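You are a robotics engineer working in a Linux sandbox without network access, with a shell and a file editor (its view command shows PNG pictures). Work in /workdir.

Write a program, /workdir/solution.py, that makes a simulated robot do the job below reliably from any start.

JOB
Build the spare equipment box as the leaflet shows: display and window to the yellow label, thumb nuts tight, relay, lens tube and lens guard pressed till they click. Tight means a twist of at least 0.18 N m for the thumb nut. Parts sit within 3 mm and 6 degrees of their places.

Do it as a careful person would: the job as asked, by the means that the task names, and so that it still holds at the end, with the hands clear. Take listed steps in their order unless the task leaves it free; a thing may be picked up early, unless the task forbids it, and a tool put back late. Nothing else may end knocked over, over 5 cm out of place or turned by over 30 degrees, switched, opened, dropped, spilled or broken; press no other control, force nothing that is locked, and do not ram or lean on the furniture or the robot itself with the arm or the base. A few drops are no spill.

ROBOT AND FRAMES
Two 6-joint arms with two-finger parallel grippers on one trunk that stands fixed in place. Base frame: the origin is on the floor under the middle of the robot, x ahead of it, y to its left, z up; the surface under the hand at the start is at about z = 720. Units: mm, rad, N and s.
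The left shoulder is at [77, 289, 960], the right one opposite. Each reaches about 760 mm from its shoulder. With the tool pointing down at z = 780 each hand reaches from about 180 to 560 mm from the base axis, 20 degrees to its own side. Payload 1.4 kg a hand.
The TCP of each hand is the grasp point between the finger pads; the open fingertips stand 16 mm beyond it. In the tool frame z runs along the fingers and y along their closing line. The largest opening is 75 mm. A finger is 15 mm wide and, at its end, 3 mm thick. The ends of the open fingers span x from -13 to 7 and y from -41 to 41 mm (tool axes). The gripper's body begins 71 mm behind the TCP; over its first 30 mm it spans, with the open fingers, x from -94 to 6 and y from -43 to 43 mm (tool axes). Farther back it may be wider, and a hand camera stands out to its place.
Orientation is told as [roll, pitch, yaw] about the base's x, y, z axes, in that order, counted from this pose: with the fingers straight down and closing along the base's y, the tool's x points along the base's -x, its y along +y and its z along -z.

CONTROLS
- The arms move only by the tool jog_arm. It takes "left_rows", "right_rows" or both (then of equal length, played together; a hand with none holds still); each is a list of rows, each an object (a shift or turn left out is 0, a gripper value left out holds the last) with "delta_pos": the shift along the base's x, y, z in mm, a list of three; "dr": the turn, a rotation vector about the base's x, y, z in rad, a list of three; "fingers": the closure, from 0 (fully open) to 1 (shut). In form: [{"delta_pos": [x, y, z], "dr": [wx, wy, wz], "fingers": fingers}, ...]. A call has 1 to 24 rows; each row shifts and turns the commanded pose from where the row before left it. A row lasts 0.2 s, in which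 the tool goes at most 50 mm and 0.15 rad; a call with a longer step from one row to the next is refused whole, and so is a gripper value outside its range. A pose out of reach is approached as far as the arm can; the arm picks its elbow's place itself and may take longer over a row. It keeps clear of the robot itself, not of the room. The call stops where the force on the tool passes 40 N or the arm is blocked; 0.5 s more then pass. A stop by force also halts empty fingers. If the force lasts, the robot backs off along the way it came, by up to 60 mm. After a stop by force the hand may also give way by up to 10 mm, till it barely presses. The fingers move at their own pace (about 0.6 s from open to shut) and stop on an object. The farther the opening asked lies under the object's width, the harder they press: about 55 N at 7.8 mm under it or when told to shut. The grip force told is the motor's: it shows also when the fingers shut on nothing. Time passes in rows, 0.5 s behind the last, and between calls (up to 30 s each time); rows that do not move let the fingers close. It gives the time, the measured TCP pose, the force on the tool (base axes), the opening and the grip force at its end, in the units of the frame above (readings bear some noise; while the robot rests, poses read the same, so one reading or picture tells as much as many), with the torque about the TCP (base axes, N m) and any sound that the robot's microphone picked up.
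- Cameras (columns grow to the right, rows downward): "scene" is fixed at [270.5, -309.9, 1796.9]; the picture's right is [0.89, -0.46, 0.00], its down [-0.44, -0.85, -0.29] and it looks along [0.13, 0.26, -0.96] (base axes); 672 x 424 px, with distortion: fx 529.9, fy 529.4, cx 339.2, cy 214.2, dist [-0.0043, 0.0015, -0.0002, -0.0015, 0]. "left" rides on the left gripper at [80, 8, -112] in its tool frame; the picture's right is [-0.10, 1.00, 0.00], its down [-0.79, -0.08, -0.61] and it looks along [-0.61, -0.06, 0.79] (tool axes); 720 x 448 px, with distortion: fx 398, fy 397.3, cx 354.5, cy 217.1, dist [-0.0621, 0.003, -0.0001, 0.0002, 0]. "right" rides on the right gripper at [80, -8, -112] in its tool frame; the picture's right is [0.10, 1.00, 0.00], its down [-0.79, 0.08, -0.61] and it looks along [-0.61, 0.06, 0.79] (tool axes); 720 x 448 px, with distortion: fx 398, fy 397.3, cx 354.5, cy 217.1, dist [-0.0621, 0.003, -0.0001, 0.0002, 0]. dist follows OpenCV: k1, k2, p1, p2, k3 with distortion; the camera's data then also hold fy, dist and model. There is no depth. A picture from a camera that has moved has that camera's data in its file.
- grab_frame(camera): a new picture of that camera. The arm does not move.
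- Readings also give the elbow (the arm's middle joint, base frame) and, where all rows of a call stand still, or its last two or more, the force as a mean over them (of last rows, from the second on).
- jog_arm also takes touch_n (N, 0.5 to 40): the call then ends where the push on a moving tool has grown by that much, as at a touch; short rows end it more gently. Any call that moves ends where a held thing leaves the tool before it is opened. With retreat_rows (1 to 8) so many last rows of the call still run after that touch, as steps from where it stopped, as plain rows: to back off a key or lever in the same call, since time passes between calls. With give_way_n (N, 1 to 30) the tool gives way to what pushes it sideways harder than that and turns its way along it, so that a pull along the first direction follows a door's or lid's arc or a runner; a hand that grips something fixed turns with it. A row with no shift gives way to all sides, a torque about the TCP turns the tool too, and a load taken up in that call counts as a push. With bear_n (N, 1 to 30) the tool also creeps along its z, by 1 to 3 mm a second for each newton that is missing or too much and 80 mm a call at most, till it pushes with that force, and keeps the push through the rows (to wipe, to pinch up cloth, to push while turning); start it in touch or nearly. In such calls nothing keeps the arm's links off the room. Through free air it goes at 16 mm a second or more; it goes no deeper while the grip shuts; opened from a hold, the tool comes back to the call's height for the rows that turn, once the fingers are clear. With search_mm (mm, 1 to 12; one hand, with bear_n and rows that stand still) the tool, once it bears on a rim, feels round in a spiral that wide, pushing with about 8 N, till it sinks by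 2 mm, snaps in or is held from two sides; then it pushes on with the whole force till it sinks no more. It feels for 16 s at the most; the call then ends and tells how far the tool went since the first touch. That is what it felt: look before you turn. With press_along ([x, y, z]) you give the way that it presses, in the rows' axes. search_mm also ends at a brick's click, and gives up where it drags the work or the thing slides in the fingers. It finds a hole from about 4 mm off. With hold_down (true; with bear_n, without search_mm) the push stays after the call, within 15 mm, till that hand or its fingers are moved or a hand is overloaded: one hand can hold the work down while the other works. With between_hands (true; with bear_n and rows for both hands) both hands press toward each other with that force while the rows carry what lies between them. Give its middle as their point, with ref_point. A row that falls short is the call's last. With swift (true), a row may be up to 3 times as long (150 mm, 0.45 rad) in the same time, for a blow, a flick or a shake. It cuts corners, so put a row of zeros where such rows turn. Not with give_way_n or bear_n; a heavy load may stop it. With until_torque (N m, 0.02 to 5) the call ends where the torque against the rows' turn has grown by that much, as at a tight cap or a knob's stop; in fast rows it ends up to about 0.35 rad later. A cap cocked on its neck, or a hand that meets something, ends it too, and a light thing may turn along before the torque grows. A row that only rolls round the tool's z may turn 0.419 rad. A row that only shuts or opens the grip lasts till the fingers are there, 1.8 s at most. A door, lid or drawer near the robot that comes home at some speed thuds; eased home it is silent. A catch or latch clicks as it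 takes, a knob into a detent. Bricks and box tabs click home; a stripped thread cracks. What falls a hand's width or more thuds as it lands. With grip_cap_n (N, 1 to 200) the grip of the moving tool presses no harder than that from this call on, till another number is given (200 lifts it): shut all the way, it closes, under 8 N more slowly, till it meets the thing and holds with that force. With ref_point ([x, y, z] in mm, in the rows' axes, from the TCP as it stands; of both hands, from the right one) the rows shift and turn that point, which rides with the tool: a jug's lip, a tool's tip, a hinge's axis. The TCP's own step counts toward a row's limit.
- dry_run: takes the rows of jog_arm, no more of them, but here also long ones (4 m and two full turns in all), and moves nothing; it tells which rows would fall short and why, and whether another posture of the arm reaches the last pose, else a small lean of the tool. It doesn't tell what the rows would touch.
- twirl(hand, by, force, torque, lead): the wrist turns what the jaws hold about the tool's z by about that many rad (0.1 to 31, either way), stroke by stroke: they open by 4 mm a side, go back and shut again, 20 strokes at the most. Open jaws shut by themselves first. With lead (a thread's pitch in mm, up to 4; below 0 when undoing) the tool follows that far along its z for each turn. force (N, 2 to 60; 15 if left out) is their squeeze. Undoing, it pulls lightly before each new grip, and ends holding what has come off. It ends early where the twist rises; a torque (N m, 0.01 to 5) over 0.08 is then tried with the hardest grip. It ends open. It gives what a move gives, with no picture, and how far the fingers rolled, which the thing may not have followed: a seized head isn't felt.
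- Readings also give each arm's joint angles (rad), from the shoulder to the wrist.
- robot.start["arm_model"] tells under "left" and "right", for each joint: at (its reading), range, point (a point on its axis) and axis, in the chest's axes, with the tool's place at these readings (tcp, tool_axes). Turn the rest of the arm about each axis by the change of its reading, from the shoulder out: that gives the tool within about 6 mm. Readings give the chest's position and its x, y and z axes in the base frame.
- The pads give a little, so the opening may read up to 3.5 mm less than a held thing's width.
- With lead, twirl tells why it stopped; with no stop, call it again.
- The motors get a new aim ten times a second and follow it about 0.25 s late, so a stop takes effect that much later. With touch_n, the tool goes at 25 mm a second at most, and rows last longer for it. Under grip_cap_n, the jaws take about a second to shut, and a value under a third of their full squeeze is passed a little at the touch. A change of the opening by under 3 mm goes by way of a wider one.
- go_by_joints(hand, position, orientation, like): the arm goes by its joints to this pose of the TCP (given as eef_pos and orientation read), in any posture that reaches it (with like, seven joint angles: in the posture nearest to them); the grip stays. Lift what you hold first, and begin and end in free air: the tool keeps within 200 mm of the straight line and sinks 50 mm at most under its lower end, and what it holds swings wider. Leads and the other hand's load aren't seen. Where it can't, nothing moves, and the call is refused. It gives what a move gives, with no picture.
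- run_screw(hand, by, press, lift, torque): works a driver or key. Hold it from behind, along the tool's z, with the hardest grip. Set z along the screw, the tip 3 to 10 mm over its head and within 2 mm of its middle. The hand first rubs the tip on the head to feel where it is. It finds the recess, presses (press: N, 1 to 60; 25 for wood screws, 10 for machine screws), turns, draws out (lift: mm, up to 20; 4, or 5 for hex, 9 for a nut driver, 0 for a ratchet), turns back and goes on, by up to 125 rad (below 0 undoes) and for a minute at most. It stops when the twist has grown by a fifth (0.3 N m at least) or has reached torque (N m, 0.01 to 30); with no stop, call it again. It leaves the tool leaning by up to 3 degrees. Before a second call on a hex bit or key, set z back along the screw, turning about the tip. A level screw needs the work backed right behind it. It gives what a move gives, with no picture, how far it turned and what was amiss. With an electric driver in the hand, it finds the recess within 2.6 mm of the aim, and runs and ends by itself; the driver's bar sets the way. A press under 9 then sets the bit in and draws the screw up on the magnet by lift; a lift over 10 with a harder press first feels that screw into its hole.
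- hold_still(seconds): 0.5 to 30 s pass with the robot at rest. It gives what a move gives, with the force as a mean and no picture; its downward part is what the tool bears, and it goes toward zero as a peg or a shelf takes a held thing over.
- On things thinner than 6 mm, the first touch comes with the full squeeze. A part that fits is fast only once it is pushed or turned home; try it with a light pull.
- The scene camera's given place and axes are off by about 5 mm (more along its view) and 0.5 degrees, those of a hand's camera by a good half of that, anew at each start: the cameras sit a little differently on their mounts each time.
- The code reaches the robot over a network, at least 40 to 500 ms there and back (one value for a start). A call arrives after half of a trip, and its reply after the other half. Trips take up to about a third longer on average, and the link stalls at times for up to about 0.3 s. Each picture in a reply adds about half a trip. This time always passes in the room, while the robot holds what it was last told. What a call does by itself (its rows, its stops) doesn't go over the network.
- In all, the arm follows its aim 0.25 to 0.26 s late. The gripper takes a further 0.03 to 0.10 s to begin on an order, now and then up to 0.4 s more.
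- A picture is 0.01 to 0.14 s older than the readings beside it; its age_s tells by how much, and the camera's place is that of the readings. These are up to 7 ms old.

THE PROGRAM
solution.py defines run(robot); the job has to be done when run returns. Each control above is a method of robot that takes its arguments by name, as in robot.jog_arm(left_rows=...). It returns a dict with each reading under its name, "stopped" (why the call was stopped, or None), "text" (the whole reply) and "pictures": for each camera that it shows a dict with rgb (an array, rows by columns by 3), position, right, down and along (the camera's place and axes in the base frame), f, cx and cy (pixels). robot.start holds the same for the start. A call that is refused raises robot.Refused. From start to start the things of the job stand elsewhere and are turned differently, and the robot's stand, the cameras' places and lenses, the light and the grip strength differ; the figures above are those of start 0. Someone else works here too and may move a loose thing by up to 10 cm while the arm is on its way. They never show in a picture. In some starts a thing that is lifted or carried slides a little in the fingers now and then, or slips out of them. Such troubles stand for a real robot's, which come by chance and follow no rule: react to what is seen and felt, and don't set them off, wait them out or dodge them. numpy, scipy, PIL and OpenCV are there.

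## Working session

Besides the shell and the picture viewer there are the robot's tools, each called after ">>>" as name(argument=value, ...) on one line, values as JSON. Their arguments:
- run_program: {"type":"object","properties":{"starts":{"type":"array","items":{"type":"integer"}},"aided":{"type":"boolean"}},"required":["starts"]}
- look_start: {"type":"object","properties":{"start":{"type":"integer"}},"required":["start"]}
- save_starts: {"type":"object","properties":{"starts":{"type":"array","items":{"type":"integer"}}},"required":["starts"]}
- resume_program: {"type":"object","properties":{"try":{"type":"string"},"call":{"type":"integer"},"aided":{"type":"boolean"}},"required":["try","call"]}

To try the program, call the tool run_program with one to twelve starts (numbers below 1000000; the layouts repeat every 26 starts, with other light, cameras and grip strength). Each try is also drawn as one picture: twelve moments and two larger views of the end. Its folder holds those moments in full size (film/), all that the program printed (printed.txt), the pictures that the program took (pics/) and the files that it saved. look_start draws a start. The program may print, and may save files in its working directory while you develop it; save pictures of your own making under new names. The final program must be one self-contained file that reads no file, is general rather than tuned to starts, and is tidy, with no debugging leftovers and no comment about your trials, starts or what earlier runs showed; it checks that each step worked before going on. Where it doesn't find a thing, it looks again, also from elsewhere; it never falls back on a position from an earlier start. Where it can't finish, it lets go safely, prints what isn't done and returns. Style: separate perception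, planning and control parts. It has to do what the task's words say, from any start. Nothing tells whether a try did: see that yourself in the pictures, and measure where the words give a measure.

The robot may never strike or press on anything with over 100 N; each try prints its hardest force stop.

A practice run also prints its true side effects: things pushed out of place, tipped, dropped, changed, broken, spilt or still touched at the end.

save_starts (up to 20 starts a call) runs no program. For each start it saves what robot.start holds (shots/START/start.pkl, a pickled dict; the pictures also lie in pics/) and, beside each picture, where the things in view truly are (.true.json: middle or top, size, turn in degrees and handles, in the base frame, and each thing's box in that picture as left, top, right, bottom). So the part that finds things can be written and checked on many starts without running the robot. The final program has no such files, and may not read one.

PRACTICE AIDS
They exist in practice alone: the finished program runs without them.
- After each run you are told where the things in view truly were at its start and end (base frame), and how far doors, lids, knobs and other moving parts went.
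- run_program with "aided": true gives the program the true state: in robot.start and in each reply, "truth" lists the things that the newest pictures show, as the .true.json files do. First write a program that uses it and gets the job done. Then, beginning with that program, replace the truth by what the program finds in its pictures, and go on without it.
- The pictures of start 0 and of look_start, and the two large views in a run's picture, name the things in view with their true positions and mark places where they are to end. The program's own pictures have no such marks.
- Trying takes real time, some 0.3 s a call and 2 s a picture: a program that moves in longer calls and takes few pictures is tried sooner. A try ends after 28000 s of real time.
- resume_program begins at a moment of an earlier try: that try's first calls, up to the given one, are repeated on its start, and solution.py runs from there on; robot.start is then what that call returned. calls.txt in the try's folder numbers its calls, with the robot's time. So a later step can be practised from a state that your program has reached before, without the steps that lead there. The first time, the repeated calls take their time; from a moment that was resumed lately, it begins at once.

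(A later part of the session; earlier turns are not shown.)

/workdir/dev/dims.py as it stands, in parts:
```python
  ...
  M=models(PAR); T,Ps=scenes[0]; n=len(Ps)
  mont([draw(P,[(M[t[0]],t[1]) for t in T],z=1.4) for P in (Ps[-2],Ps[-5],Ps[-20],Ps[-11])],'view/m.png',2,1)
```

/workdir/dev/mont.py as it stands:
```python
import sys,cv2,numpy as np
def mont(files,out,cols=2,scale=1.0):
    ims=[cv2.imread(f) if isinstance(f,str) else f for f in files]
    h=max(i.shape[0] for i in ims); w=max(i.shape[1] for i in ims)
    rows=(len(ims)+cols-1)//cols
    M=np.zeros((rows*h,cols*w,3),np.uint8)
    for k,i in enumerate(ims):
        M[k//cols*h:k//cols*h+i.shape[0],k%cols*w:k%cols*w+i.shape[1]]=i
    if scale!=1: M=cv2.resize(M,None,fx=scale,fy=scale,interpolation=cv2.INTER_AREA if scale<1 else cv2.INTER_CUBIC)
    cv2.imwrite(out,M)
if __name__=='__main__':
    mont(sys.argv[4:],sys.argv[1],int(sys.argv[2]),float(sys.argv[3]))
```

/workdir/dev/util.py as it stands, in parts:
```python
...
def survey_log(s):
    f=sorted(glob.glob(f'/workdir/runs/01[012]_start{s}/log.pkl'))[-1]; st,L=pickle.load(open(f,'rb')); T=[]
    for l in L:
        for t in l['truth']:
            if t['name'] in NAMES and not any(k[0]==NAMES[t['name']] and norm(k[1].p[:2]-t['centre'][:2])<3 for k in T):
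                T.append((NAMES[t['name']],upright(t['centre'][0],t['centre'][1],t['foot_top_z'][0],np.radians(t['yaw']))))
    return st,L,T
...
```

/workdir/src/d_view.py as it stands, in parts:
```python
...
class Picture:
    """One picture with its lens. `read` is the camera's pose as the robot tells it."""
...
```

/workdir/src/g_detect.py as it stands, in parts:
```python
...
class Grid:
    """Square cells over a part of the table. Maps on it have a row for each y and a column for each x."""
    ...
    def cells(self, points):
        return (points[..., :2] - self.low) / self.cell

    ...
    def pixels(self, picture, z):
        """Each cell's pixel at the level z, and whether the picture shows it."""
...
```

```bash
cd /workdir && cat src/f_belief.py src/g_detect.py dev/survey0.py dev/lib.py dev/util.py
```

```text
# ======================================================================================
# Perception: what is believed about the hands and the parts
# ======================================================================================

COUNTS = {"bracket": 1, "damper": 4, "plate": 1, "gauge": 1, "relay": 1, "cell": 1, "drier": 1, "tube": 1,
          "sleeve": 4, "hood": 1, "nut": 4, "guard": 1}
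OFFSET_SPREAD = np.radians([2.0, 3.0, 3.5, 4.0, 3.0, 3.0])
TCP_SPREAD = 5.0
MOUNT_SPREAD = np.array([2.5, 2.5, 3.0, 0.005, 0.005, 0.005])
DRIFT_SPREAD = np.radians([0.2, 0.2, 0.3, 0.35, 0.3, 0.3])


@dataclass(eq=False)
class Thing:
    """One part. `where` is "lost", "table", "held" or "built"; `slot` points into the belief."""
    kind: str
    slot: slice
    z: float = TABLE_Z
    where: str = "lost"

    @property
    def shape(self):
        return SHAPES[self.kind]


class Belief:
    """A Kalman filter over each hand's errors and each part's place and turn.

    A hand has lasting joint offsets, a twist of its camera on the mount, and a drift of the joints
    that changes with the posture."""

    def __init__(self, told_mounts):
        self.told_mounts = told_mounts
        self.hands = {side: slice(18 * n, 18 * n + 18) for n, side in enumerate(SIDES)}
        kinds = [kind for kind, count in COUNTS.items() for _ in range(count)]
        self.things = [Thing(kind, slice(36 + 3 * n, 39 + 3 * n)) for n, kind in enumerate(kinds)]
        spread = np.concatenate([OFFSET_SPREAD, MOUNT_SPREAD, DRIFT_SPREAD] * 2 + [np.ones(3 * len(kinds))])
        self.mean, self.cov = 0 * spread, np.diag(spread ** 2)
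        self.last_joints = {side: np.zeros(6) for side in SIDES}
        for side, hand in self.hands.items():
            tool = polar_tool(side, 0.5, 380, 800)
            rates = joint_twists(side, inverse(side, tool), tool.p)[:3] / TCP_SPREAD
            self.cov[hand, hand][:6, :6] = np.linalg.inv(np.diag(OFFSET_SPREAD ** -2.0) + rates.T @ rates)

    def errors(self, side):
        """The hand's joint offsets, mount twist and drift, as rows that can be written to."""
        return self.mean[self.hands[side]].reshape(3, 6)

    def offsets(self, side):
        return self.errors(side)[0] + self.errors(side)[2]

    def mount(self, side):
        return self.told_mounts[side].moved(self.errors(side)[1], self.told_mounts[side].p)

    def true_tool(self, side, read, joints):
        return forward(side, joints + self.offsets(side)) @ forward(side, joints).inv() @ read

    def aim(self, picture):
        """Sets the picture's camera where it is believed to have been."""
        side = picture.camera
        picture.tool = self.true_tool(side, picture.read @ self.told_mounts[side].inv(), picture.joints)
        picture.pose = picture.tool @ self.mount(side)

    def of_kind(self, kind):
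        return [thing for thing in self.things if thing.kind == kind]

    def standing(self):
        return [thing for thing in self.things if thing.where in ("table", "built")]

    def pose(self, thing):
        x, y, yaw = self.mean[thing.slot]
        return upright(x, y, thing.z, yaw)

    def placed(self, things):
        return [(thing.shape, self.pose(thing)) for thing in things]

    def put(self, thing, pose, where="table", shift=2.0, turn=1.5):
        """Starts a part afresh at a pose that is known to `shift` mm and `turn` degrees."""
        thing.z, thing.where = pose.p[2], where
        self.mean[thing.slot] = *pose.p[:2], pose.yaw
        self.cov[thing.slot] = self.cov[:, thing.slot] = 0
        self.cov[thing.slot, thing.slot] = np.diag([shift, shift, np.radians(turn)]) ** 2

    def loosen(self, things, shift, turn):
        """Allows that these parts have moved as one."""
        centre, rates = self.pose(things[0]).p, np.zeros((len(self.mean), 3))
        for thing in things:
            x, y, _ = self.pose(thing).p - centre
            rates[thing.slot] = np.array([[1, 0, -y], [0, 1, x], [0, 0, 1]]) * (shift, shift, np.radians(turn))
        self.cov += rates @ rates.T

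    def note_joints(self, side, joints, shaken=False):
        """The drift fades as the posture changes; the first joint's play changes at the least move."""
        change = np.abs(joints - self.last_joints[side])
        self.last_joints[side] = joints
        keep = np.full(6, np.exp(-change.sum() / 1.5 - (0.3 if shaken else 0.01)))
        keep[0] = min(keep[0], max(1 - change[0] / 0.02, 0.6 * keep[0]))
        drift = np.arange(len(self.mean))[self.hands[side]][12:]
        self.mean[drift] *= keep
        self.cov[drift] *= keep[:, None]
        self.cov[:, drift] *= keep
        self.cov[drift, drift] += (1 - keep ** 2) * DRIFT_SPREAD ** 2

    def camera_rates(self, picture):
        """How the camera's twist about its lens depends on the state: an array 6 x n."""
        side = picture.camera
        joints = joint_twists(side, picture.joints + self.offsets(side), picture.pose.p)
        rates = np.zeros((6, len(self.mean)))
        rates[:, self.hands[side]] = np.hstack([joints, np.kron(np.eye(2), picture.tool.R), joints])
        return rates

    def edge_rates(self, picture, edges, things):
        """How the pixels of edges depend on the state: an array n x 2 x state."""
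        rates = -pixel_rates(picture, edges.points, picture.pose.p) @ self.camera_rates(picture)
        for number, thing in enumerate(things):
            own = edges.group // 1000 == number
            rates[own, :, thing.slot] = pixel_rates(picture, edges.points[own], self.pose(thing).p)[..., [0, 1, 5]]
        return rates

    def observe(self, picture, blockers=(), ignored=()):
        """Fits all standing parts to the picture's edges. Gives each seen part's (score, edge count)."""
        self.aim(picture)
        things = [t for t in self.standing() if t not in ignored and in_view(picture, t.shape, self.pose(t))]
        blockers = [*blockers, *self.placed([t for t in self.standing() if t not in things])]
        start, root = self.mean.copy(), np.linalg.cholesky(self.cov + 1e-12 * np.eye(len(self.cov)))
        size, scores, trusted = len(start), {}, np.ones(len(things))
        total = np.zeros(size + 3 * len(things))
        for stage in ("search", "rough", "fine", "fine") if things else ():
            edges = expected_edges(picture, self.placed(things), blockers)
            if len(edges) < 8:
                self.mean = start
                break
            rates, owner = self.edge_rates(picture, edges, things) @ root, edges.group // 1000
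            if stage == "search":
                total[:size] = search_edges(picture, edges, rates)
            else:
                across = np.hstack([(edges.normals[:, :, None] * rates).sum(1), model_slack(edges, len(things))])
                reach, widths = EDGE_STAGES[stage]
                offsets, weights = edge_candidates(picture, edges, reach)
                total[size:] = 0
                step, share, information = settle(across, offsets, weights * trusted[owner, None], 0 * total, widths, total)
                total += step
                share = agreement(across @ step, offsets, weights, widths[-1])
                scores = {t: (float(share[owner == n].mean()), int((owner == n).sum()))
                          for n, t in enumerate(things) if (owner == n).any()}
                trusted = np.array([np.clip((scores.get(t, (0,))[0] - 0.2) / 0.2, 0.001, 1) for t in things])
            self.mean = start + root @ total[:size]
            self.aim(picture)
        else:
            if things:
                self.cov = root @ np.linalg.inv(information)[:size, :size] @ root.T
        self.aim(picture)
        return scores


def model_slack(edges, count, pixels=0.3):
    """Lets each part's edges shift and swell a little in each picture, since no model is exact."""
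    slack = np.zeros((len(edges), count, 3))
    for number in range(count):
        own = edges.group // 1000 == number
        if own.any():
            outward = unit(edges.pixels[own] - edges.pixels[own].mean(0))
            slack[own, number] = pixels * np.column_stack([edges.normals[own], (edges.normals[own] * outward).sum(1)])
    return slack.reshape(len(edges), -1)


def in_view(picture, shape, pose):
    middle = picture.pose.inv()(pose(shape.middle))
    if middle[2] < 30:
        return False
    margin = shape.reach / middle[2] * picture.focal[0]
    pixel = picture.pixels(middle)
    return bool((pixel > -margin).all() and (pixel < np.array(picture.free.shape[::-1]) + margin).all())


# ======================================================================================
# Perception: finding parts by colour and outline
# ======================================================================================

# Colours are told against the table's: log(red / green), log(blue / green), log(brightness).
ANY = 9.0
TONES = {
    "black": ((-0.1, 0.35), (-0.1, 0.3), (-ANY, -0.95)),
    "charcoal": ((0.03, 0.35), (0.0, 0.25), (-ANY, -0.25)),
    "grey": ((0.0, 0.25), (0.02, 0.22), (-0.35, ANY)),
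    "white": ((-0.02, 0.3), (-0.05, 0.22), (0.1, ANY)),
    "yellow": ((0.05, 0.55), (-ANY, -0.28), (-ANY, ANY)),
    "orange": ((0.5, 1.15), (-ANY, -0.18), (-ANY, ANY)),
    "red": ((0.55, ANY), (-0.3, 0.3), (-ANY, ANY)),
    "green": ((-ANY, -0.22), (-ANY, -0.22), (-ANY, ANY)),
    "slate": ((-0.32, -0.02), (0.14, 0.45), (-1.1, ANY)),
    "blue": ((-ANY, -0.3), (0.42, ANY), (-ANY, ANY)),
}
# Where each kind shows which colour: (colours, radius, height, on a side or on top, middle).
PAINTS = {
    "damper": [("black", 9.9, 8, "side"), ("black charcoal grey", 6.7, 14.7, "top")],
    "sleeve": [("white", 5.2, 45.6, "top")],
    "nut": [("yellow", 8.5, 13.9, "top"), ("yellow", 12.4, 9, "side")],
    "guard": [("yellow", 8.5, 13.2, "top"), ("yellow", 12.9, 7, "side")],
    "cell": [("green", 6.8, 12, "side"), ("green", 6.8, 24, "side")],
    "drier": [("slate", 8.8, 17, "side"), ("white", 4, 32.8, "top")],
    "tube": [("red", 7.8, 13, "side"), ("red", 6.4, 23.8, "top")],
    "relay": [("orange", 6, 30.1, "top")],
    "gauge": [("grey white", 14, 35.4, "top"), ("red", 1.2, 41.5, "top")],
    "plate": [("blue", 12, 4.4, "top", GAUGE_SEAT)],
    "hood": [("grey white", 10, 49.6, "top", (40, 0)), ("grey white", 10, 49.6, "top", (-40, 0)),
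             ("black charcoal", 3, 66.9, "top", (0, HOOD_HANDLE_Y))],
    "bracket": [("grey white", 28, 19.3, "top")],
}
# For the small kinds: the colours of the blob that gives one away, its radius and its height.
BLOBS = {"damper": ("black charcoal", 9, 9), "nut": ("yellow", 12, 10), "guard": ("yellow", 12, 9),
         "cell": ("green", 6.5, 17), "drier": ("slate", 5.5, 22), "tube": ("red", 7.5, 14),
         "relay": ("orange", 10, 17), "sleeve": (None, 7, 45.6)}
# For the large kinds: the height of the face whose outline gives one away.
FACES = {"bracket": 19.3, "hood": 49.6, "plate": 4.4, "gauge": 35.4}


class Grid:
    """Square cells over a part of the table. Maps on it have a row for each y and a column for each x."""

    def __init__(self, low, high, cell=2.0):
        self.low, self.cell = np.array(low, float), cell
        self.size = tuple(int(n) for n in np.ceil((np.array(high) - self.low) / cell / 8) * 8)

    def place(self, column, row):
        return self.low + self.cell * np.stack([column, row], -1)

    def cells(self, points):
        return (points[..., :2] - self.low) / self.cell

    def points(self):
        return self.place(*np.meshgrid(*map(np.arange, self.size)))

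    def pixels(self, picture, z):
        """Each cell's pixel at the level z, and whether the picture shows it."""
        coarse = self.place(*np.meshgrid(*[np.arange(-4.5, n + 8, 8) for n in self.size]))
        local = picture.pose.inv()(np.dstack([coarse, np.full(coarse.shape[:2], z)]))
        pixels = np.where(local[..., 2:] > 40, picture.pixels(local), -1e4).astype(np.float32)
        pixels = cv2.resize(pixels, None, fx=8, fy=8)[8:-8, 8:-8]
        return pixels, cv2.remap(picture.free, pixels, None, cv2.INTER_NEAREST)


WORK_AREA = Grid((180, -720), (860, 520))


def table_colour(pictures):
    """The table's colour as one camera sees it."""
    points = Grid((260, -540), (700, 320), 16).points().reshape(-1, 2)
    points = np.column_stack([points, np.full(len(points), TABLE_Z)])
    return np.median(np.vstack([p.colours(p.project(points[visible(p, points, ())])) for p in pictures]), 0)


def tones_of(picture, rgb):
    r, g, b = np.moveaxis(np.log((rgb + np.float32(6)) / (picture.table + 6).astype(np.float32)), -1, 0)
    return r - g, b - g, (r + g + b) / 3


def likeness(tones, names):
    """How well tones match one of the named colours, from 0 to 1."""
    def one(name):
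        inside = [np.minimum(tone - low, high - tone) / soft
                  for tone, (low, high), soft in zip(tones, TONES[name], (0.06, 0.06, 0.2))]
        return np.clip(np.minimum.reduce(inside) + 0.5, 0, 1)
    return np.maximum.reduce([one(name) for name in names.split()])


def paint_points(pose, eye, radius, z, face, middle=(0, 0)):
    away = pose.inv()(eye)
    a = np.arctan2(away[1], away[0]) + np.linspace(-1, 1, 9) * (0.7 if face == "side" else 2.8)
    return pose(np.column_stack([middle[0] + radius * np.cos(a), middle[1] + radius * np.sin(a), 0 * a + z]))


def seen_tones(picture, points, blockers=()):
    return tones_of(picture, picture.colours(picture.project(points[visible(picture, points, blockers)])))


def colour_match(pictures, kind, pose, blockers=()):
    """How well the pictures show the kind's colours at this pose, from 0 to 1."""
    matches = []
    for names, *place in PAINTS[kind]:
        values = np.concatenate([likeness(seen_tones(p, paint_points(pose, p.pose.p, *place), blockers), names)
                                 for p in pictures])
        matches.append((values.sum() + 0.5) / (len(values) + 1))
    return float(np.mean(matches) + min(matches)) / 2


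def ring_mean(image, cell, inner, outer):
    n = int(outer / cell + 1)
    radius = np.hypot(*np.mgrid[-n:n + 1, -n:n + 1]) * cell
    kernel = np.clip(np.minimum(outer - radius, radius - inner) / cell + 0.5, 0, 1)
    return cv2.filter2D(image, -1, (kernel / kernel.sum()).astype(np.float32))


def peaks(image, width, least, most):
    """Columns and rows of the highest local maxima."""
    rows, columns = np.nonzero((image >= cv2.dilate(image, np.ones((width, width), np.uint8))) & (image > least))
    order = np.argsort(-image[rows, columns])[:most]
    return columns[order], rows[order]


def blob_guesses(picture, kind, grid):
    """Poses at which a small part's colour shows as a blob of about its size."""
    names, radius, z = BLOBS[kind]
    pixels, shown = grid.pixels(picture, TABLE_Z + z)
    tones = tones_of(picture, cv2.remap(picture.rgb, pixels, None, cv2.INTER_LINEAR))
    if names:
        cue = cv2.GaussianBlur(likeness(tones, names) * shown, (0, 0), 0.3 * radius / grid.cell)
        value = ring_mean(cue, grid.cell, -9, radius) - 1.2 * ring_mean(cue, grid.cell, 1.7 * radius, 2.2 * radius)
    else:
        hole, rim, outside = (ring_mean(tones[2], grid.cell, *r) for r in ((-9, 2), (4, 6.5), (8.5, 11)))
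        value = 2 * (rim - np.maximum(hole, outside)) * (rim > -0.1)
    value *= shown * (np.linalg.norm(grid.points() - picture.pose.p[:2], axis=-1) < 1.8 * (picture.pose.p[2] - TABLE_Z))
    return [upright(*place) for place in grid.place(*peaks(value, 9, 0.25, COUNTS[kind] + 5))]


def face_guesses(pictures, kind, grid, most=6):
    """Poses at which the outline of a large part's face shows in the pictures taken together."""
    z, sums, weights = FACES[kind], 0.0, 0.4
    for picture in pictures:
        pixels, shown = grid.pixels(picture, TABLE_Z + z)
        shown = cv2.erode(shown, np.ones((3, 3), np.uint8))
        layers = edge_layers(cv2.remap(picture.rgb, pixels, None, cv2.INTER_LINEAR, borderMode=cv2.BORDER_REPLICATE), shown)
        sums = sums + np.array([cv2.dilate(layer, np.ones((3, 3), np.uint8)) for layer in layers], np.float32)
        weights = weights + shown.astype(np.float32)
    layers = np.pad(sums / weights / 255, ((0, 0), (64, 64), (64, 64)))
    points, ways, _ = SHAPES[kind].edges(1e4 * UP, 9.0)
    face = np.abs(points[:, 2] - z) < 0.1
    yaws = np.linspace(-np.pi, np.pi, 2 * int(SHAPES[kind].reach * 0.6), endpoint=False)
    best, best_yaw = np.zeros(grid.size[::-1], np.float32), np.zeros(grid.size[::-1])
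    for yaw in yaws:
        shifts = np.round(points[face] @ rot_z(yaw).T / grid.cell).astype(int) + 64
        value = np.zeros_like(best)
        for (column, row, _), layer in zip(shifts, layer_of(ways[face] @ rot_z(yaw + np.pi / 2).T)):
            value += layers[layer, row:row + grid.size[1], column:column + grid.size[0]]
        best_yaw[value > best] = yaw
        best = np.maximum(best, value)
    columns, rows = peaks(cv2.blur(best, (3, 3)), 11, 0.15 * face.sum(), most)
    return [upright(*place, yaw=yaw) for place, yaw in zip(grid.place(columns, rows), best_yaw[rows, columns])]


def yaws_to_try(kind):
    return np.arange(4) * np.pi / 4 if kind == "relay" else (0, np.pi) if kind in ("plate", "hood") else (0,)


def check_guess(pictures, kind, guess, blockers=(), shift=3.0):
    """Fits a part near a guess. The fit's score also counts its colours."""
    shape = SHAPES[kind]
    pictures = [p for p in pictures if in_view(p, shape, guess)]
    freedom = freedom_of((shift, shift, 0), (0, 0, 15 if kind == "relay" else 3 if kind in FACES else 0))
    fits = [fit_shape(pictures, shape, guess @ Pose(R=rot_z(yaw)), freedom, blockers) for yaw in yaws_to_try(kind)]
    fit = max(fits, key=lambda f: f.score)
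    if fit.count:
        fit.score *= colour_match(pictures, kind, fit.pose, blockers)
    return fit


def find(pictures, kind, grid=WORK_AREA, blockers=()):
    """All places that look like a part of this kind, the likeliest first."""
    if kind in FACES:
        guesses = face_guesses(pictures, kind, grid)
    else:
        guesses = [guess for picture in pictures for guess in blob_guesses(picture, kind, grid)]
        guesses = [g for n, g in enumerate(guesses) if all(norm(g.p - other.p) > 5 for other in guesses[:n])]
    fits = sorted((check_guess(pictures, kind, guess, blockers) for guess in guesses), key=lambda fit: -fit.weight)
    return [f for n, f in enumerate(fits) if f.count and all(norm(f.pose.p - other.pose.p) > 10 for other in fits[:n])]


import pickle
LOG=[]
VIEWS=[(0.95,230,980,0,0),(0.15,230,980,0,0),(-0.65,230,980,0,0),(-0.45,380,950,0.25,0),(-0.35,520,900,0.55,0),(0.1,520,900,0.55,0),(0.1,380,950,0.25,0),
 (0.15,420,910,0.0,1.3),(0.6,380,950,0.25,0),(0.55,520,900,0.55,0),(0.6,420,910,0.0,-1.3),(0.9,330,930,0.3,0.6)]
PARK=(-0.9,250,980)
class A:
    def __init__(s,r,side): s.r=r; s.side=side; s.o=r.start; s.q=joints_of(side,s.o); s.c=tool_of(side,s.o)
    def go(s,T,fingers=None):
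        q1=inverse(s.side,T); assert q1 is not None
        for n in range(1,200):
            P=[s.c]+[forward(s.side,s.q+(q1-s.q)*(1-np.cos(np.pi*k/n))/2) for k in range(1,n+1)]
            rows=[{'delta_pos':list(b.p-a.p),'dr':list(vector_of(b.R@a.R.T))} for a,b in zip(P,P[1:])]
            if all(norm(r['delta_pos'])<45 and norm(r['dr'])<0.14 for r in rows): break
        if fingers is not None: rows[0]['fingers']=fingers
        for i in range(0,n,24): s.o=s.r.jog_arm(**{s.side+'_rows':rows[i:i+24]})
        s.q=q1; s.c=T
        if s.o['stopped'] or 'out of reach' in s.o['text']: print(s.o['text'][-300:])
    def look(s,cam=None):
        cam=cam or s.side; o=s.r.grab_frame(camera=cam)
        LOG.append(dict(cam=cam,pic=o['pictures'][cam],truth=o.get('truth'),opening=s.o[s.side+'_opening'],cmd=(s.c.p,s.c.R),o={k:v for k,v in s.o.items() if k not in('pictures','truth')}))
def run(robot):
    arms=[A(robot,s) for s in SIDES]
    for a in arms: a.go(polar_tool(a.side,*PARK),1)
    arms[0].look('scene')
    for a in arms:
        for v in VIEWS: a.go(polar_tool(a.side,*v)); a.look()
        a.go(polar_tool(a.side,*PARK))
    pickle.dump((dict(robot.start),LOG),open('log.pkl','wb'))
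import glob,pickle,sys,os
os.environ['OPENBLAS_NUM_THREADS']='1'
sys.path.insert(0,'/workdir/dev')
for _f in sorted(glob.glob('/workdir/src/*.py')): exec(compile(open(_f).read(),_f,'exec'))
from mont import mont
np.set_printoptions(precision=2,suppress=True,linewidth=170)
exec(open('/workdir/dev/util.py').read())
NAMES={'stud bracket':'bracket','damper':'damper','spacer sleeve':'sleeve','carrier plate':'plate','spare gauge':'gauge','backup cell':'cell','drier cartridge':'drier','hood':'hood','thumb nut':'nut','relay':'relay','lens tube':'tube','lens guard':'guard'}
def nominal_mount(side):
    s=1 if side=='left' else -1
    right=np.array([-0.10*s,1,0]); along=np.array([-0.61,-0.06*s,0.79]); down=np.array([-0.79,-0.08*s,-0.61])
    return Pose(CAMERA_AT[side],Rotation.from_matrix(np.array([right,down,along]).T).as_matrix())
def truth_of(L):
    T={}
    for l in L:
        for t in l['truth'] or []: T[(t['name'],tuple(t['centre']))]=t
    return [(NAMES[t['name']],upright(t['centre'][0],t['centre'][1],t['foot_top_z'][0],np.radians(t['yaw']))) for t in T.values()]
def pic_of(l):
    P=Picture(l['pic'],l['cam'],l['opening'])
    if l['cam']!='scene': mask_gripper(P,nominal_mount(l['cam']))
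    return P
def draw(P,placed,z=1,blockers=(),gain=1.3,col=(0,0,255),im=None):
    if im is None:
        im=cv2.resize(cv2.convertScaleAbs(P.rgb[...,::-1].copy(),alpha=gain),None,fx=z,fy=z,interpolation=cv2.INTER_CUBIC)
    if placed:
      e=expected_edges(P,placed,blockers,spacing=3 if z>1 else 4)
      for u in e.pixels: cv2.circle(im,(int(((u[0]+.5)*z-.5)*16),int(((u[1]+.5)*z-.5)*16)),10 if z<3 else 16,col,-1,cv2.LINE_AA,4)
    return im
def true_pose(P,truth,verbose=False):
    placed=[(SHAPES[n],p) for n,p in truth if n in SHAPES]
    f=fit_edges(P,placed,P.pose.p,freedom_of(8,3.0))
    P.pose=f.move.inv()@P.pose
    f=fit_edges(P,placed,P.on_level(P.centre-[0,100],720),freedom_of(5,1.5))
    P.pose=f.move.inv()@P.pose
    return f
def plane(P,T,o,a,b,ra,rb,s=4,gain=1.5,grid=10):
    A,B=np.meshgrid(np.arange(*ra,1/s),np.arange(*rb,1/s))
    X=T(np.array(o)+A[...,None]*np.array(a)+B[...,None]*np.array(b))
    im=cv2.convertScaleAbs(P.colours(P.project(X))[...,::-1].copy(),alpha=gain); ov=im.copy()
    for x in range(ra[0],ra[1],grid): cv2.line(ov,(int((x-ra[0])*s),0),(int((x-ra[0])*s),2000),(0,0,255) if x%50==0 else (0,255,255),1)
    for x in range(rb[0],rb[1],grid): cv2.line(ov,(0,int((x-rb[0])*s)),(2000,int((x-rb[0])*s)),(0,0,255) if x%50==0 else (0,255,255),1)
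    im=cv2.addWeighted(im,0.6,ov,0.4,0)
    for x in range(ra[0],ra[1],2*grid): cv2.putText(im,str(x),(int((x-ra[0])*s),12),0,0.4,(255,0,255),1)
    for x in range(rb[0],rb[1],grid): cv2.putText(im,str(x),(0,int((x-rb[0])*s)),0,0.4,(255,0,255),1)
    return im
ex,ey,ez=np.eye(3)
def survey_log(s):
    f=sorted(glob.glob(f'/workdir/runs/01[012]_start{s}/log.pkl'))[-1]; st,L=pickle.load(open(f,'rb')); T=[]
    for l in L:
        for t in l['truth']:
            if t['name'] in NAMES and not any(k[0]==NAMES[t['name']] and norm(k[1].p[:2]-t['centre'][:2])<3 for k in T):
                T.append((NAMES[t['name']],upright(t['centre'][0],t['centre'][1],t['foot_top_z'][0],np.radians(t['yaw']))))
    return st,L,T
def survey_pics(s):
    st,L,T=survey_log(s)
    told={sd:tool_of(sd,st).inv()@Picture(st['pictures'][sd],sd).read for sd in SIDES}
    Ps=[]
    for l in L[1:]:
        P=Picture(l['pic'],l['cam'],l['opening'],joints_of(l['cam'],l['o'])); mask_gripper(P,told[l['cam']]); Ps.append(P)
    return st,told,Ps,T,Picture(L[0]['pic'],'scene')
def true_pics(s):
    st,told,Ps,T,S=survey_pics(s); poses,mean=pickle.load(open(f'/workdir/dev/cache/true{s}.pkl','rb'))
    for P,(p,R) in zip(Ps,poses): P.pose=Pose(p,R)
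    return st,told,Ps,T,S
def crop(P,X,r,out=64):
    u=P.project(X); h=r*P.focal[0]/P.pose.inv()(X)[2]
    g=np.stack(np.meshgrid(np.linspace(-h,h,out),np.linspace(-h,h,out)),-1)+u
    return P.colours(g).astype(np.uint8)[...,::-1].copy()
def set_tables(Ps):
    for side in SIDES:
        c=table_colour([P for P in Ps if P.camera==side])
        for P in Ps:
            if P.camera==side: P.table=c
```

```bash
cd /workdir && ls start0/pics view | head -60 && cat dev/base0.py dev/mont.py dev/t7.py dev/t5.py; ls runs/010_start26 runs/010_start26/film | head -40
```

```text
start0/pics:
000_left.json
000_left.png
000_right.json
000_right.png
000_scene.json
000_scene.png

view:
a.png
m.png
import numpy as np, cv2, pickle, time
from scipy.spatial.transform import Rotation as Rot
np.set_printoptions(precision=2,suppress=True,linewidth=160)
R0=np.diag([-1.,1.,-1.])
def rot_of(rpy): return Rot.from_euler('xyz',rpy).as_matrix()@R0
def ori(yaw=0,pitch=0,roll=0): return Rot.from_euler('xyz',[roll,pitch,yaw]).as_matrix()@R0
def Rx(a): c,s=np.cos(a),np.sin(a); return np.array([[1,0,0],[0,c,-s],[0,s,c]])
def Ry(a): c,s=np.cos(a),np.sin(a); return np.array([[c,0,s],[0,1,0],[-s,0,c]])
def Rz(a): c,s=np.cos(a),np.sin(a); return np.array([[c,-s,0],[s,c,0],[0,0,1]])
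def base(side): return np.array([60,300. if side=='left' else -300.,960])
def fk(side,q):
    A=Rz(q[0]); phi=q[1]+q[2]+q[3]
    R=A@Ry(phi)@Rx(q[4])@Rz(q[5])
    return base(side)+A@(np.array([20,0,0])+Ry(q[1])@[0,0,264]+Ry(q[1]+q[2])@[-60,0,245]+Ry(phi)@[0,0,74])+R@[44,0,166.3],R
def canon(side,j):
    s=-1 if side=='left' else 1
    return np.array([s*j[0],j[1],j[3],j[4],s*(j[5]-np.pi/2),s*j[6]])
def ik(side,p,R):
    W=np.array(p)-R@[44,0,166.3]-base(side); az=np.arctan2(W[1],W[0])
    M=Rz(-az)@R; b=-np.arcsin(M[1,2]); phi=np.arctan2(M[0,2],M[2,2])%(2*np.pi); g=np.arctan2(M[1,0],M[1,1])
    r=np.hypot(W[0],W[1])-20-74*np.sin(phi); h=W[2]-74*np.cos(phi); d=np.hypot(r,h); l2=np.hypot(60,245)
    c=(d*d-264**2-l2**2)/(2*264*l2)
    if c>0.998: return None
    e=np.arccos(c); q2=np.arctan2(r,h)-np.arctan2(l2*np.sin(e),264+l2*np.cos(e)); q3=e+np.arctan2(60,245)
    q=np.array([az,q2,q3,phi-q2-q3,b,g])
    if abs(q[3])>1.52 or abs(b)>1.5 or abs(g)>2.04 or q2>2.04: return None
    return q
LOG=[]
def radial(side,p):
    return np.arctan2(p[1]-(300 if side=='left' else -300),p[0]-60)
class Arm:
    def __init__(s,robot,side):
        s.r=robot; s.side=side; s.upd(robot.start); s.cp=s.p.copy(); s.cR=s.R.copy(); s.verbose=True
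    def upd(s,o):
        s.o=o; s.p=np.array(o[s.side+'_eef_pos'],float); s.R=rot_of(o[s.side+'_orientation'])
    def jog(s,rows,**k):
        o=s.r.jog_arm(**{s.side+'_rows':rows},**k); s.upd(o); s.say(o); return o
    def say(s,o):
        for l in o['text'].split('\n'):
            if not l.startswith(('left_','right_','chest','t:')) and 'joints allow' not in l: print('   >',l)
    def report(s,o):
        if s.verbose: print(s.side,'t',o['t'],'cmd',s.cp.round(1),'err',s.p-s.cp,'rot',np.degrees(Rot.from_matrix(s.R@s.cR.T).as_rotvec()).round(1),'F',o[s.side+'_ft_force'],'op',o[s.side+'_opening'],o['stopped'] or '')
    def go(s,p,R=None,step=45,fingers=None,**k):
        p=np.array(p,float); R=s.cR if R is None else R
        d=p-s.cp; w=Rot.from_matrix(R@s.cR.T).as_rotvec()
        n=int(max(1,np.ceil(np.linalg.norm(d)/step),np.ceil(np.linalg.norm(w)/0.14)))
        rows=[{'delta_pos':list(d/n),'dr':list(w/n)} for i in range(n)]
        if fingers is not None: rows[0]['fingers']=fingers
        for i in range(0,n,24): o=s.jog(rows[i:i+24],**k)
        s.cp=p; s.cR=R; s.report(o)
        if o['stopped'] or 'out of reach' in o['text']: s.cp=s.p.copy(); s.cR=s.R.copy()
        return o
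    def goj(s,p,R,fingers=None):
        q0=ik(s.side,s.cp,s.cR); q1=ik(s.side,p,R)
        if q1 is None: print('no ik',p); return None
        if q0 is None: q0=canon(s.side,s.o[s.side+'_joint angles'])
        for n in range(1,200):
            P=[(s.cp,s.cR)]+[fk(s.side,q0+(q1-q0)*k/n) for k in range(1,n+1)]
            rows=[{'delta_pos':list(b[0]-a[0]),'dr':list(Rot.from_matrix(b[1]@a[1].T).as_rotvec())} for a,b in zip(P,P[1:])]
            if all(np.linalg.norm(r['delta_pos'])<49 and np.linalg.norm(r['dr'])<0.148 for r in rows): break
        if fingers is not None: rows[0]['fingers']=fingers
        for i in range(0,n,24): o=s.jog(rows[i:i+24])
        s.cp=np.array(p,float); s.cR=R; s.report(o)
        if o['stopped'] or 'out of reach' in o['text']: s.cp=s.p.copy(); s.cR=s.R.copy()
        return o
    def look(s,cam=None,tag=''):
        cam=cam or s.side
        o=s.r.grab_frame(camera=cam)
        LOG.append(dict(cam=cam,tag=tag,pic=o['pictures'][cam],truth=o.get('truth'),q=s.o[s.side+'_joint angles'],p=s.p,R=s.R,opening=s.o[s.side+'_opening'],o={k:v for k,v in s.o.items() if k not in('pictures','truth')}))
        return o
def dump(): pickle.dump(LOG,open('log.pkl','wb'))
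def polar(side,r,az,z,tilt=0,dyaw=0):
    b=base(side); return np.array([b[0]+r*np.cos(az),b[1]+r*np.sin(az),z]),ori(yaw=az+dyaw,pitch=-tilt)
import sys,cv2,numpy as np
def mont(files,out,cols=2,scale=1.0):
    ims=[cv2.imread(f) if isinstance(f,str) else f for f in files]
    h=max(i.shape[0] for i in ims); w=max(i.shape[1] for i in ims)
    rows=(len(ims)+cols-1)//cols
    M=np.zeros((rows*h,cols*w,3),np.uint8)
    for k,i in enumerate(ims):
        M[k//cols*h:k//cols*h+i.shape[0],k%cols*w:k%cols*w+i.shape[1]]=i
    if scale!=1: M=cv2.resize(M,None,fx=scale,fy=scale,interpolation=cv2.INTER_AREA if scale<1 else cv2.INTER_CUBIC)
    cv2.imwrite(out,M)
if __name__=='__main__':
    mont(sys.argv[4:],sys.argv[1],int(sys.argv[2]),float(sys.argv[3]))
exec(open('/workdir/dev/lib.py').read())
import collections,time
G=collections.defaultdict(list)
for s in map(int,sys.argv[1:]):
    st,told,Ps,T,S=true_pics(s); set_tables(Ps); placed=[(SHAPES[n],p) for n,p in T]; t0=time.time()
    for P in Ps:
        for kind in ('damper','sleeve','cell','drier','nut','tube','relay'):
            F=find([P],kind); mine=[p for n,p in T if n==kind]
            for p in mine:
                X=p(SHAPES[kind].middle+np.array([[0,0,0],[8,0,8],[-8,0,-8],[0,8,8],[0,-8,8]]))
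                if visible(P,X,[b for b in placed if b[1] is not p]).all() and norm(p.p[:2]-P.pose.p[:2])<1.7*(P.pose.p[2]-720):
                    G[kind,'hit'].append(max([f.weight for f in F if norm(f.pose.p-p.p)<6]+[0]))
            if len(mine)==COUNTS[kind]:
                G[kind,'false'].append(max([f.weight for f in F if all(norm(f.pose.p-p.p)>6 for p in mine)]+[0]))
    t1=time.time()
    for kind in FACES:
        F=find(Ps,kind); p=[p for n,p in T if n==kind][0]
        print(s,kind,[(round(f.weight,2),round(norm(f.pose.p-p.p),1),round(np.degrees(wrap(f.pose.yaw-p.yaw)))) for f in F[:2]],end=' ')
    print(round(t1-t0),round(time.time()-t1),flush=True)
for k in sorted(G): print(k,len(G[k]),np.percentile(G[k],[2,10,25,50,75,90,98,100]).round(2))
exec(open('/workdir/dev/lib.py').read())
import time
out={}
for s in map(int,sys.argv[1:]):
    st,told,Ps,T,_=survey_pics(s); B=Belief(told); t0=time.time()
    for n,p in T: B.put([t for t in B.of_kind(n) if t.where=='lost'][0],p,shift=0.4,turn=0.4)
    cov0=B.cov.copy(); order=[8,6,10,7,11,0,9,1,3,5,4,2]; order=order+[k+12 for k in order]
    for rep in range(2):
        B.cov=cov0.copy(); sc=[]
        if rep: B.cov[:36,:36]*=0.3**2
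        for k in order:
            P=Ps[k]; B.note_joints(P.camera,P.joints); r=B.observe(P); n=sum(v[1] for v in r.values())
            sc.append(sum(v[0]*v[1] for v in r.values())/max(n,1))
    print(s,round(time.time()-t0),' '.join(f'{v*100:.0f}' for v in sc),[np.degrees(B.errors(sd)[0]).round(1) for sd in SIDES],[B.errors(sd)[1,:3].round(1) for sd in SIDES],flush=True)
    pickle.dump(([(P.pose.p,P.pose.R) for P in Ps],B.mean),open(f'dev/cache/true{s}.pkl','wb'))
runs/010_start26:
calls.txt
film
film.png
log.pkl
pics
printed.txt
solution.py

runs/010_start26/film:
00_0s.png
01_8s.png
02_14s.png
03_27s.png
04_34s.png
05_50s.png
06_57s.png
07_69s.png
08_77s.png
09_89s.png
10_100s.png
11_108s.png
```

View /workdir/start0/pics/000_scene.png

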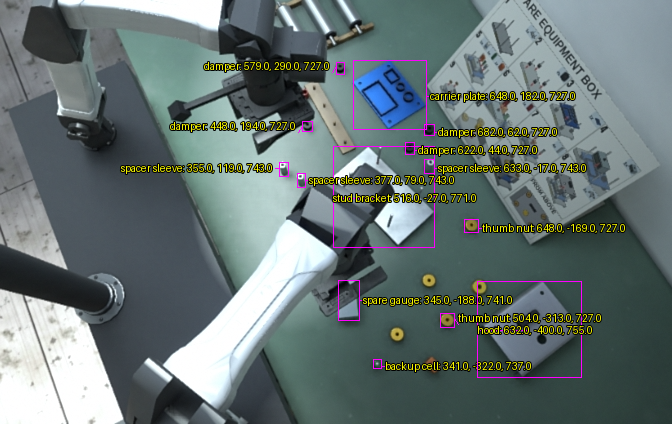

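```bash
cd /workdir && cat runs/009_start13/calls.txt | cut -c1-200 | head -8; for d in runs/005_start0 runs/006_start0; do echo $d; tail -25 $d/solution.py | cut -c1-220; tail -30 $d/printed.txt | cut -c1-220; done
```

```text
1 2.1 s jog_arm
2 3.7 s jog_arm
3 3.9 s grab_frame
4 4.7 s jog_arm
5 4.9 s grab_frame
6 5.8 s jog_arm
7 6.0 s grab_frame
8 6.9 s jog_arm
runs/005_start0
        s.r=robot; s.side=side; s.upd(robot.start); s.cp=s.p.copy(); s.cR=s.R.copy()
    def upd(s,o):
        s.o=o; s.p=np.array(o[s.side+'_eef_pos'],float); s.R=rot_of(o[s.side+'_orientation'])
    def jog(s,rows,**k):
        o=s.r.jog_arm(**{s.side+'_rows':rows},**k); s.upd(o); return o
    def go(s,p,R=None,step=45,fingers=None,**k):
        p=np.array(p,float); R=s.cR if R is None else R
        d=p-s.p; w=Rot.from_matrix(R@s.R.T).as_rotvec()
        n=int(max(1,np.ceil(np.linalg.norm(d)/step),np.ceil(np.linalg.norm(w)/0.14)))
        rows=[{'delta_pos':list(d/n),'dr':list(w/n)} for i in range(n)]
        if fingers is not None: rows[0]['fingers']=fingers
        for i in range(0,n,24): o=s.jog(rows[i:i+24],**k)
        s.cp=p; s.cR=R
        print(s.side,'cmd',p.round(1),'got',s.p,'rot err',np.degrees(Rot.from_matrix(s.R@R.T).as_rotvec()).round(1),'F',o[s.side+'_ft_force'],o['stopped'],o[s.side+'_joint angles'])
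        for l in o['text'].split('\n'):
            if not l.startswith(('left_','right_','chest','t:')) and 'joints allow' not in l: print('   >',l)
        return o
def run(robot):
    L=Arm(robot,'left'); R=Arm(robot,'right')
    o=L.go([300,400,1000],ori())
    o=R.go([480,-80,980],ori(pitch=-0.4))
    for z,x,pitch in ((990,720,-0.9),(930,720,-0.9),(870,710,-0.9),(830,690,-0.8)):
      for y in ((-180,-100,-20,60) if z in (990,870) else (60,-20,-100,-180)):
        R.go([x,y,z],ori(pitch=pitch,yaw=0.3))
        robot.grab_frame(camera='right')
left cmd [ 300.  400. 1000.] got [ 300.7  403.7 1000.4] rot err [ 0.2 -0.  -0.1] F [-3.0, -0.8, -1.4] None [-0.347, 0.117, 0.0, 1.621, 1.401, 1.574, -0.349]
right cmd [480. -80. 980.] got [479.8 -79.3 980.1] rot err [0.1 0.1 0.2] F [-5.4, -3.7, -2.4] None [0.508, 0.653, 0.0, 0.958, 1.178, 1.758, 0.473]
right cmd [ 720. -180.  990.] got [ 670.3 -160.9  983.4] rot err [-1.1  6.  -3.7] F [-1.8, -0.8, 0.4] None [0.22, 1.101, 0.0, 0.288, 0.958, 1.555, -0.005]
   > right hand out of reach, approached as far as the arm can: row 5 (row 5: the arm is stretched; short by 10.0 mm and 0.017 rad)
right cmd [ 720. -100.  990.] got [ 671.8 -158.5  991.5] rot err [-0.8  4.7 -3.5] F [-1.2, -0.4, -0.9] None [0.223, 1.098, 0.0, 0.272, 0.955, 1.553, -0.005]
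   > right hand out of reach, approached as far as the arm can: row 1 (row 1: the arm is stretched; short by 37.0 mm and 0.052 rad)
right cmd [720. -20. 990.] got [ 672.  -154.4  987.6] rot err [-0.9  4.9 -3.1] F [0.9, -0.3, -0.7] None [0.23, 1.105, 0.0, 0.272, 0.951, 1.555, -0.003]
   > right hand out of reach, approached as far as the arm can: row 1 (row 1: the arm is stretched; short by 33.0 mm and 0.017 rad)
right cmd [720.  60. 990.] got [ 669. -151.  981.] rot err [-1.2  6.  -3.1] F [0.8, -0.4, -2.1] None [0.237, 1.126, 0.0, 0.246, 0.976, 1.559, -0.002]
   > right hand out of reach, approached as far as the arm can: row 1 (row 1: the arm is stretched; short by 41.0 mm and 0.017 rad)
right cmd [720.  60. 930.] got [ 672.  -140.   983.4] rot err [-0.7  4.6 -2.8] F [-2.4, -0.3, 1.8] None [0.253, 1.119, 0.0, 0.264, 0.941, 1.566, 0.009]
   > right hand out of reach, approached as far as the arm can: row 1 (row 1: the arm is stretched; short by 35.0 mm and 0.017 rad)
right cmd [720. -20. 930.] got [ 673.2 -131.   974.5] rot err [-0.8  4.7 -2.5] F [1.1, -0.2, -2.0] None [0.269, 1.147, 0.0, 0.244, 0.934, 1.574, 0.016]
   > right hand out of reach, approached as far as the arm can: row 1 (row 1: the arm is stretched; short by 24.0 mm and 0.017 rad)
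right cmd [ 720. -100.  930.] got [ 680.7 -126.6  970.5] rot err [-0.4  3.4 -2.4] F [-0.4, -0.3, 1.0] None [0.272, 1.166, 0.0, 0.239, 0.895, 1.576, 0.016]
   > right hand out of reach, approached as far as the arm can: row 1 (row 1: the arm is stretched; short by 25.0 mm and 0.035 rad)
right cmd [ 720. -180.  930.] got [ 723.5 -179.3  938.8] rot err [ 0.3 -1.4 -0.4] F [-1.7, -0.4, 1.5] None [0.161, 1.19, 0.0, 0.377, 0.653, 1.468, -0.082]
right cmd [ 710. -180.  870.] got [ 706.8 -180.7  859.8] rot err [-0.2  1.2  0.1] F [10.0, 1.4, -1.0] None [0.161, 1.08, 0.0, 0.878, 0.312, 1.461, -0.089]
right cmd [ 710. -100.  870.] got [709.7 -99.7 869.7] rot err [0.1 0.1 0.4] F [-9.0, -3.2, 0.1] None [0.297, 1.21, 0.0, 0.599, 0.435, 1.562, -0.005]
right cmd [710. -20. 870.] got [709.7 -69.2 874.9] rot err [ 0.4 -0.8  0.4] F [-6.0, -2.7, 0.3] None [0.347, 1.316, 0.0, 0.375, 0.536, 1.6, 0.026]
   > right hand out of reach, approached as far as the arm can: row 1 (row 1: the arm is stretched; short by 11.0 mm and 0.0 rad)
right cmd [710.  60. 870.] got [705.8 -61.2 869.7] rot err [ 0.1 -0.1  0.3] F [0.3, 0.4, 2.1] None [0.363, 1.361, 0.0, 0.298, 0.579, 1.616, 0.037]
   > right hand out of reach, approached as far as the arm can: row 1 (row 1: the arm is stretched; short by 32.0 mm and 0.0 rad)
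right cmd [690.  60. 830.] got [703.5 -57.2 865.4] rot err [ 1.7 -5.4  0.3] F [4.3, 2.1, -1.4] None [0.37, 1.337, 0.0, 0.361, 0.546, 1.621, 0.04]
   > right hand out of reach, approached as far as the arm can: row 1 (row 1: the arm is stretched; short by 39.0 mm and 0.035 rad)
right cmd [690. -20. 830.] got [701.  -54.8 862.9] rot err [ 1.5 -4.8  0.1] F [2.4, 0.7, -2.1] None [0.377, 1.363, 0.0, 0.309, 0.583, 1.628, 0.047]
   > right hand out of reach, approached as far as the arm can: row 1 (row 1: the arm is stretched; short by 22.0 mm and 0.035 rad)
right cmd [ 690. -100.  830.] got [ 687.2 -101.   822. ] rot err [-0.5  1.  -0.1] F [9.7, 3.5, -1.6] None [0.309, 1.232, 0.0, 0.674, 0.454, 1.581, 0.005]
right cmd [ 690. -180.  830.] got [ 692.1 -176.8  836.6] rot err [ 0.6 -0.9  0.1] F [5.3, 1.2, -0.2] None [0.173, 1.079, 0.0, 0.939, 0.311, 1.473, -0.084]
runs/006_start0
def run(robot):
    t0=time.time()
    L=Arm(robot,'left'); R=Arm(robot,'right')
    o=L.go([300,400,1000],ori())
    R.go([380,-100,900],ori(yaw=0.5)); R.look()
    print('fine')
    for d in ([1,0,0],[1,0,0],[1,0,0],[1,0,0],[1,0,0],[-1,0,0],[-1,0,0],[-1,0,0],[-1,0,0],[-1,0,0],[0,1,0],[0,1,0],[0,1,0],[0,1,0],[0,-1,0],[0,-1,0],[0,-1,0],[0,-1,0],[0,0,-1],[0,0,-1],[0,0,-1],[0,0,-1],[0,0,1],[0,0,1],[
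        R.go(R.cp+d)
    print('real',time.time()-t0)
    R.go([430,-50,880],ori(yaw=0.6,pitch=-0.1)); R.look()
    R.go([500,-30,880],ori(yaw=0.6,pitch=-0.35)); R.look()
    R.go([440,-120,880],ori(yaw=1.2,pitch=0)); R.look()
    # stud
    a=np.radians(-75); c=np.array([516,-27.]); 
    st=c+np.array([[np.cos(a),-np.sin(a)],[np.sin(a),np.cos(a)]])@[58,-40]
    print(st)
    Rr=ori(yaw=radial('right',st),pitch=-0.2)
    R.go([*st,860],Rr); R.look()
    R.go([*st,805],Rr); R.look()
    R.go([*st,805],Rr,fingers=1); R.go(R.cp); R.look()
    R.go(R.cp+[0,-60,0],step=10); R.look()
    R.go(R.cp+[0,-60,0],step=10); R.look()
    R.go(R.cp,fingers=0.3); R.go(R.cp+[0,0,80]); R.look()
    print('real',time.time()-t0)
    dump()
right cmd [380. -97. 900.] err [0.6 0.  0.7] rot [0.1 0.1 0.3] F [-2.3, -2.1, -0.3] op 75.0 
right cmd [380. -96. 900.] err [ 0.  -0.1  0.7] rot [0.1 0.1 0.3] F [0.3, 0.0, 0.9] op 75.0 
right cmd [380. -97. 900.] err [0.1 0.  0.1] rot [0.  0.2 0.3] F [-4.0, -2.9, -0.3] op 75.0 
right cmd [380. -98. 900.] err [-0.1  0.4  0.1] rot [0.  0.2 0.2] F [1.6, 1.4, 0.6] op 75.0 
right cmd [380. -99. 900.] err [ 0.   0.8 -0.3] rot [-0.   0.3  0.2] F [3.1, 1.6, -1.0] op 75.0 
right cmd [ 380. -100.  900.] err [-0.5  1.  -0.7] rot [-0.   0.3  0.1] F [2.1, 1.6, 0.5] op 75.0 
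right cmd [ 380. -100.  899.] err [-1.   0.4 -0.4] rot [-0.   0.3  0.1] F [-3.2, -1.3, -0.3] op 75.0 
right cmd [ 380. -100.  898.] err [-0.1  1.   0.7] rot [0.  0.2 0.1] F [0.4, 0.1, 0.6] op 75.0 
right cmd [ 380. -100.  897.] err [-0.1  0.8  0.5] rot [0.  0.2 0.1] F [0.0, 0.8, 1.3] op 75.0 
right cmd [ 380. -100.  896.] err [-0.4  0.3  0.5] rot [-0.   0.3  0.1] F [4.3, 2.4, 0.5] op 75.0 
right cmd [ 380. -100.  897.] err [-0.3  0.7  0.2] rot [-0.   0.3  0.1] F [-1.4, -0.8, -0.1] op 75.0 
right cmd [ 380. -100.  898.] err [-0.5  1.2 -0.3] rot [0.  0.2 0.2] F [-0.1, -0.6, -1.2] op 75.0 
right cmd [ 380. -100.  899.] err [-0.9  1.2 -1.1] rot [-0.   0.3  0.2] F [-1.3, -0.4, -1.5] op 75.0 
right cmd [ 380. -100.  900.] err [-0.6  1.2 -0.9] rot [-0.   0.3  0.2] F [-2.9, -2.4, -0.8] op 75.0 
right cmd [ 380. -100.  900.] err [-0.5  1.  -0.8] rot [-0.   0.3  0.2] F [-1.2, -0.7, -1.0] op 75.0 
right cmd [ 380. -100.  900.] err [-0.4  1.1 -0.8] rot [-0.   0.3  0.2] F [-1.8, 0.3, 0.1] op 75.0 
real 30.47974419593811
right cmd [430. -50. 880.] err [-0.3 -0.3  0.4] rot [ 0.1 -0.1 -0.3] F [-3.0, -2.0, 0.7] op 75.0 
right cmd [500. -30. 880.] err [-0.1  1.3 -0.1] rot [-0.3 -0.2 -0.2] F [-7.6, -4.2, -0.5] op 75.0 
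right cmd [ 440. -120.  880.] err [-0.4  1.2 -0.1] rot [ 0.   0.1 -0.2] F [0.4, -0.1, -0.1] op 75.0 
[492.37 -93.38]
right cmd [492.4 -93.4 860. ] err [-0.47  0.68  0.8 ] rot [0.1 0.3 0.1] F [-6.8, -3.3, -0.7] op 75.0 
right cmd [492.4 -93.4 805. ] err [0.63 0.78 1.7 ] rot [ 0.   0.1 -0. ] F [-0.3, 0.0, 2.3] op 75.0 
right cmd [492.4 -93.4 805. ] err [-1.37  2.98  0.3 ] rot [1.  0.4 0.2] F [3.7, 1.2, 1.5] op 5.2 
right cmd [492.4 -93.4 805. ] err [-1.47  2.98  0.3 ] rot [1.  0.4 0.2] F [3.8, 2.0, 0.6] op 5.2 
right cmd [ 492.4 -153.4  805. ] err [ 2.23 14.28  0.5 ] rot [ 3.2 -0.8  0.3] F [3.0, 9.3, 0.4] op 5.2 
right cmd [ 492.4 -213.4  805. ] err [ 5.93 13.68 -0.2 ] rot [ 3.  -1.4  0.3] F [3.6, 7.7, -0.6] op 5.2 
right cmd [ 492.4 -213.4  805. ] err [-0.87  1.78 -0.6 ] rot [ 0.6  0.3 -0.1] F [2.0, 0.5, -0.2] op 52.8 
right cmd [ 492.4 -213.4  885. ] err [-0.87  0.98 -0.9 ] rot [ 0.5  0.3 -0.1] F [-0.9, 0.6, -2.6] op 52.8 
real 64.8835039138794
```

```bash
cd /workdir && cat > dev/t8.py <<'E'
exec(open('/workdir/dev/lib.py').read())
ims=[]
for s in range(26,52):
    st,L,T=survey_log(s)
    P=Picture(L[0]['pic'],'scene'); G=Grid((150,-700),(900,560),4)
    px,_=G.pixels(P,720); im=cv2.remap(P.rgb,px,None,cv2.INTER_LINEAR)[...,::-1].copy()
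    im=cv2.convertScaleAbs(im,alpha=130/np.median(im))
    for y in (300,-300):
        c=G.cells(np.array([60.,y])); cv2.circle(im,(int(c[0]),int(c[1])),int(470/4),(255,255,0),1)
    im=np.ascontiguousarray(im.transpose(1,0,2)[::-1,::-1]); cv2.putText(im,str(s),(2,14),0,0.5,(0,0,255),2)
    ims.append(im)
mont(ims,'view/m.png',5)
E
python dev/t8.py
```

```text
(no output)
```

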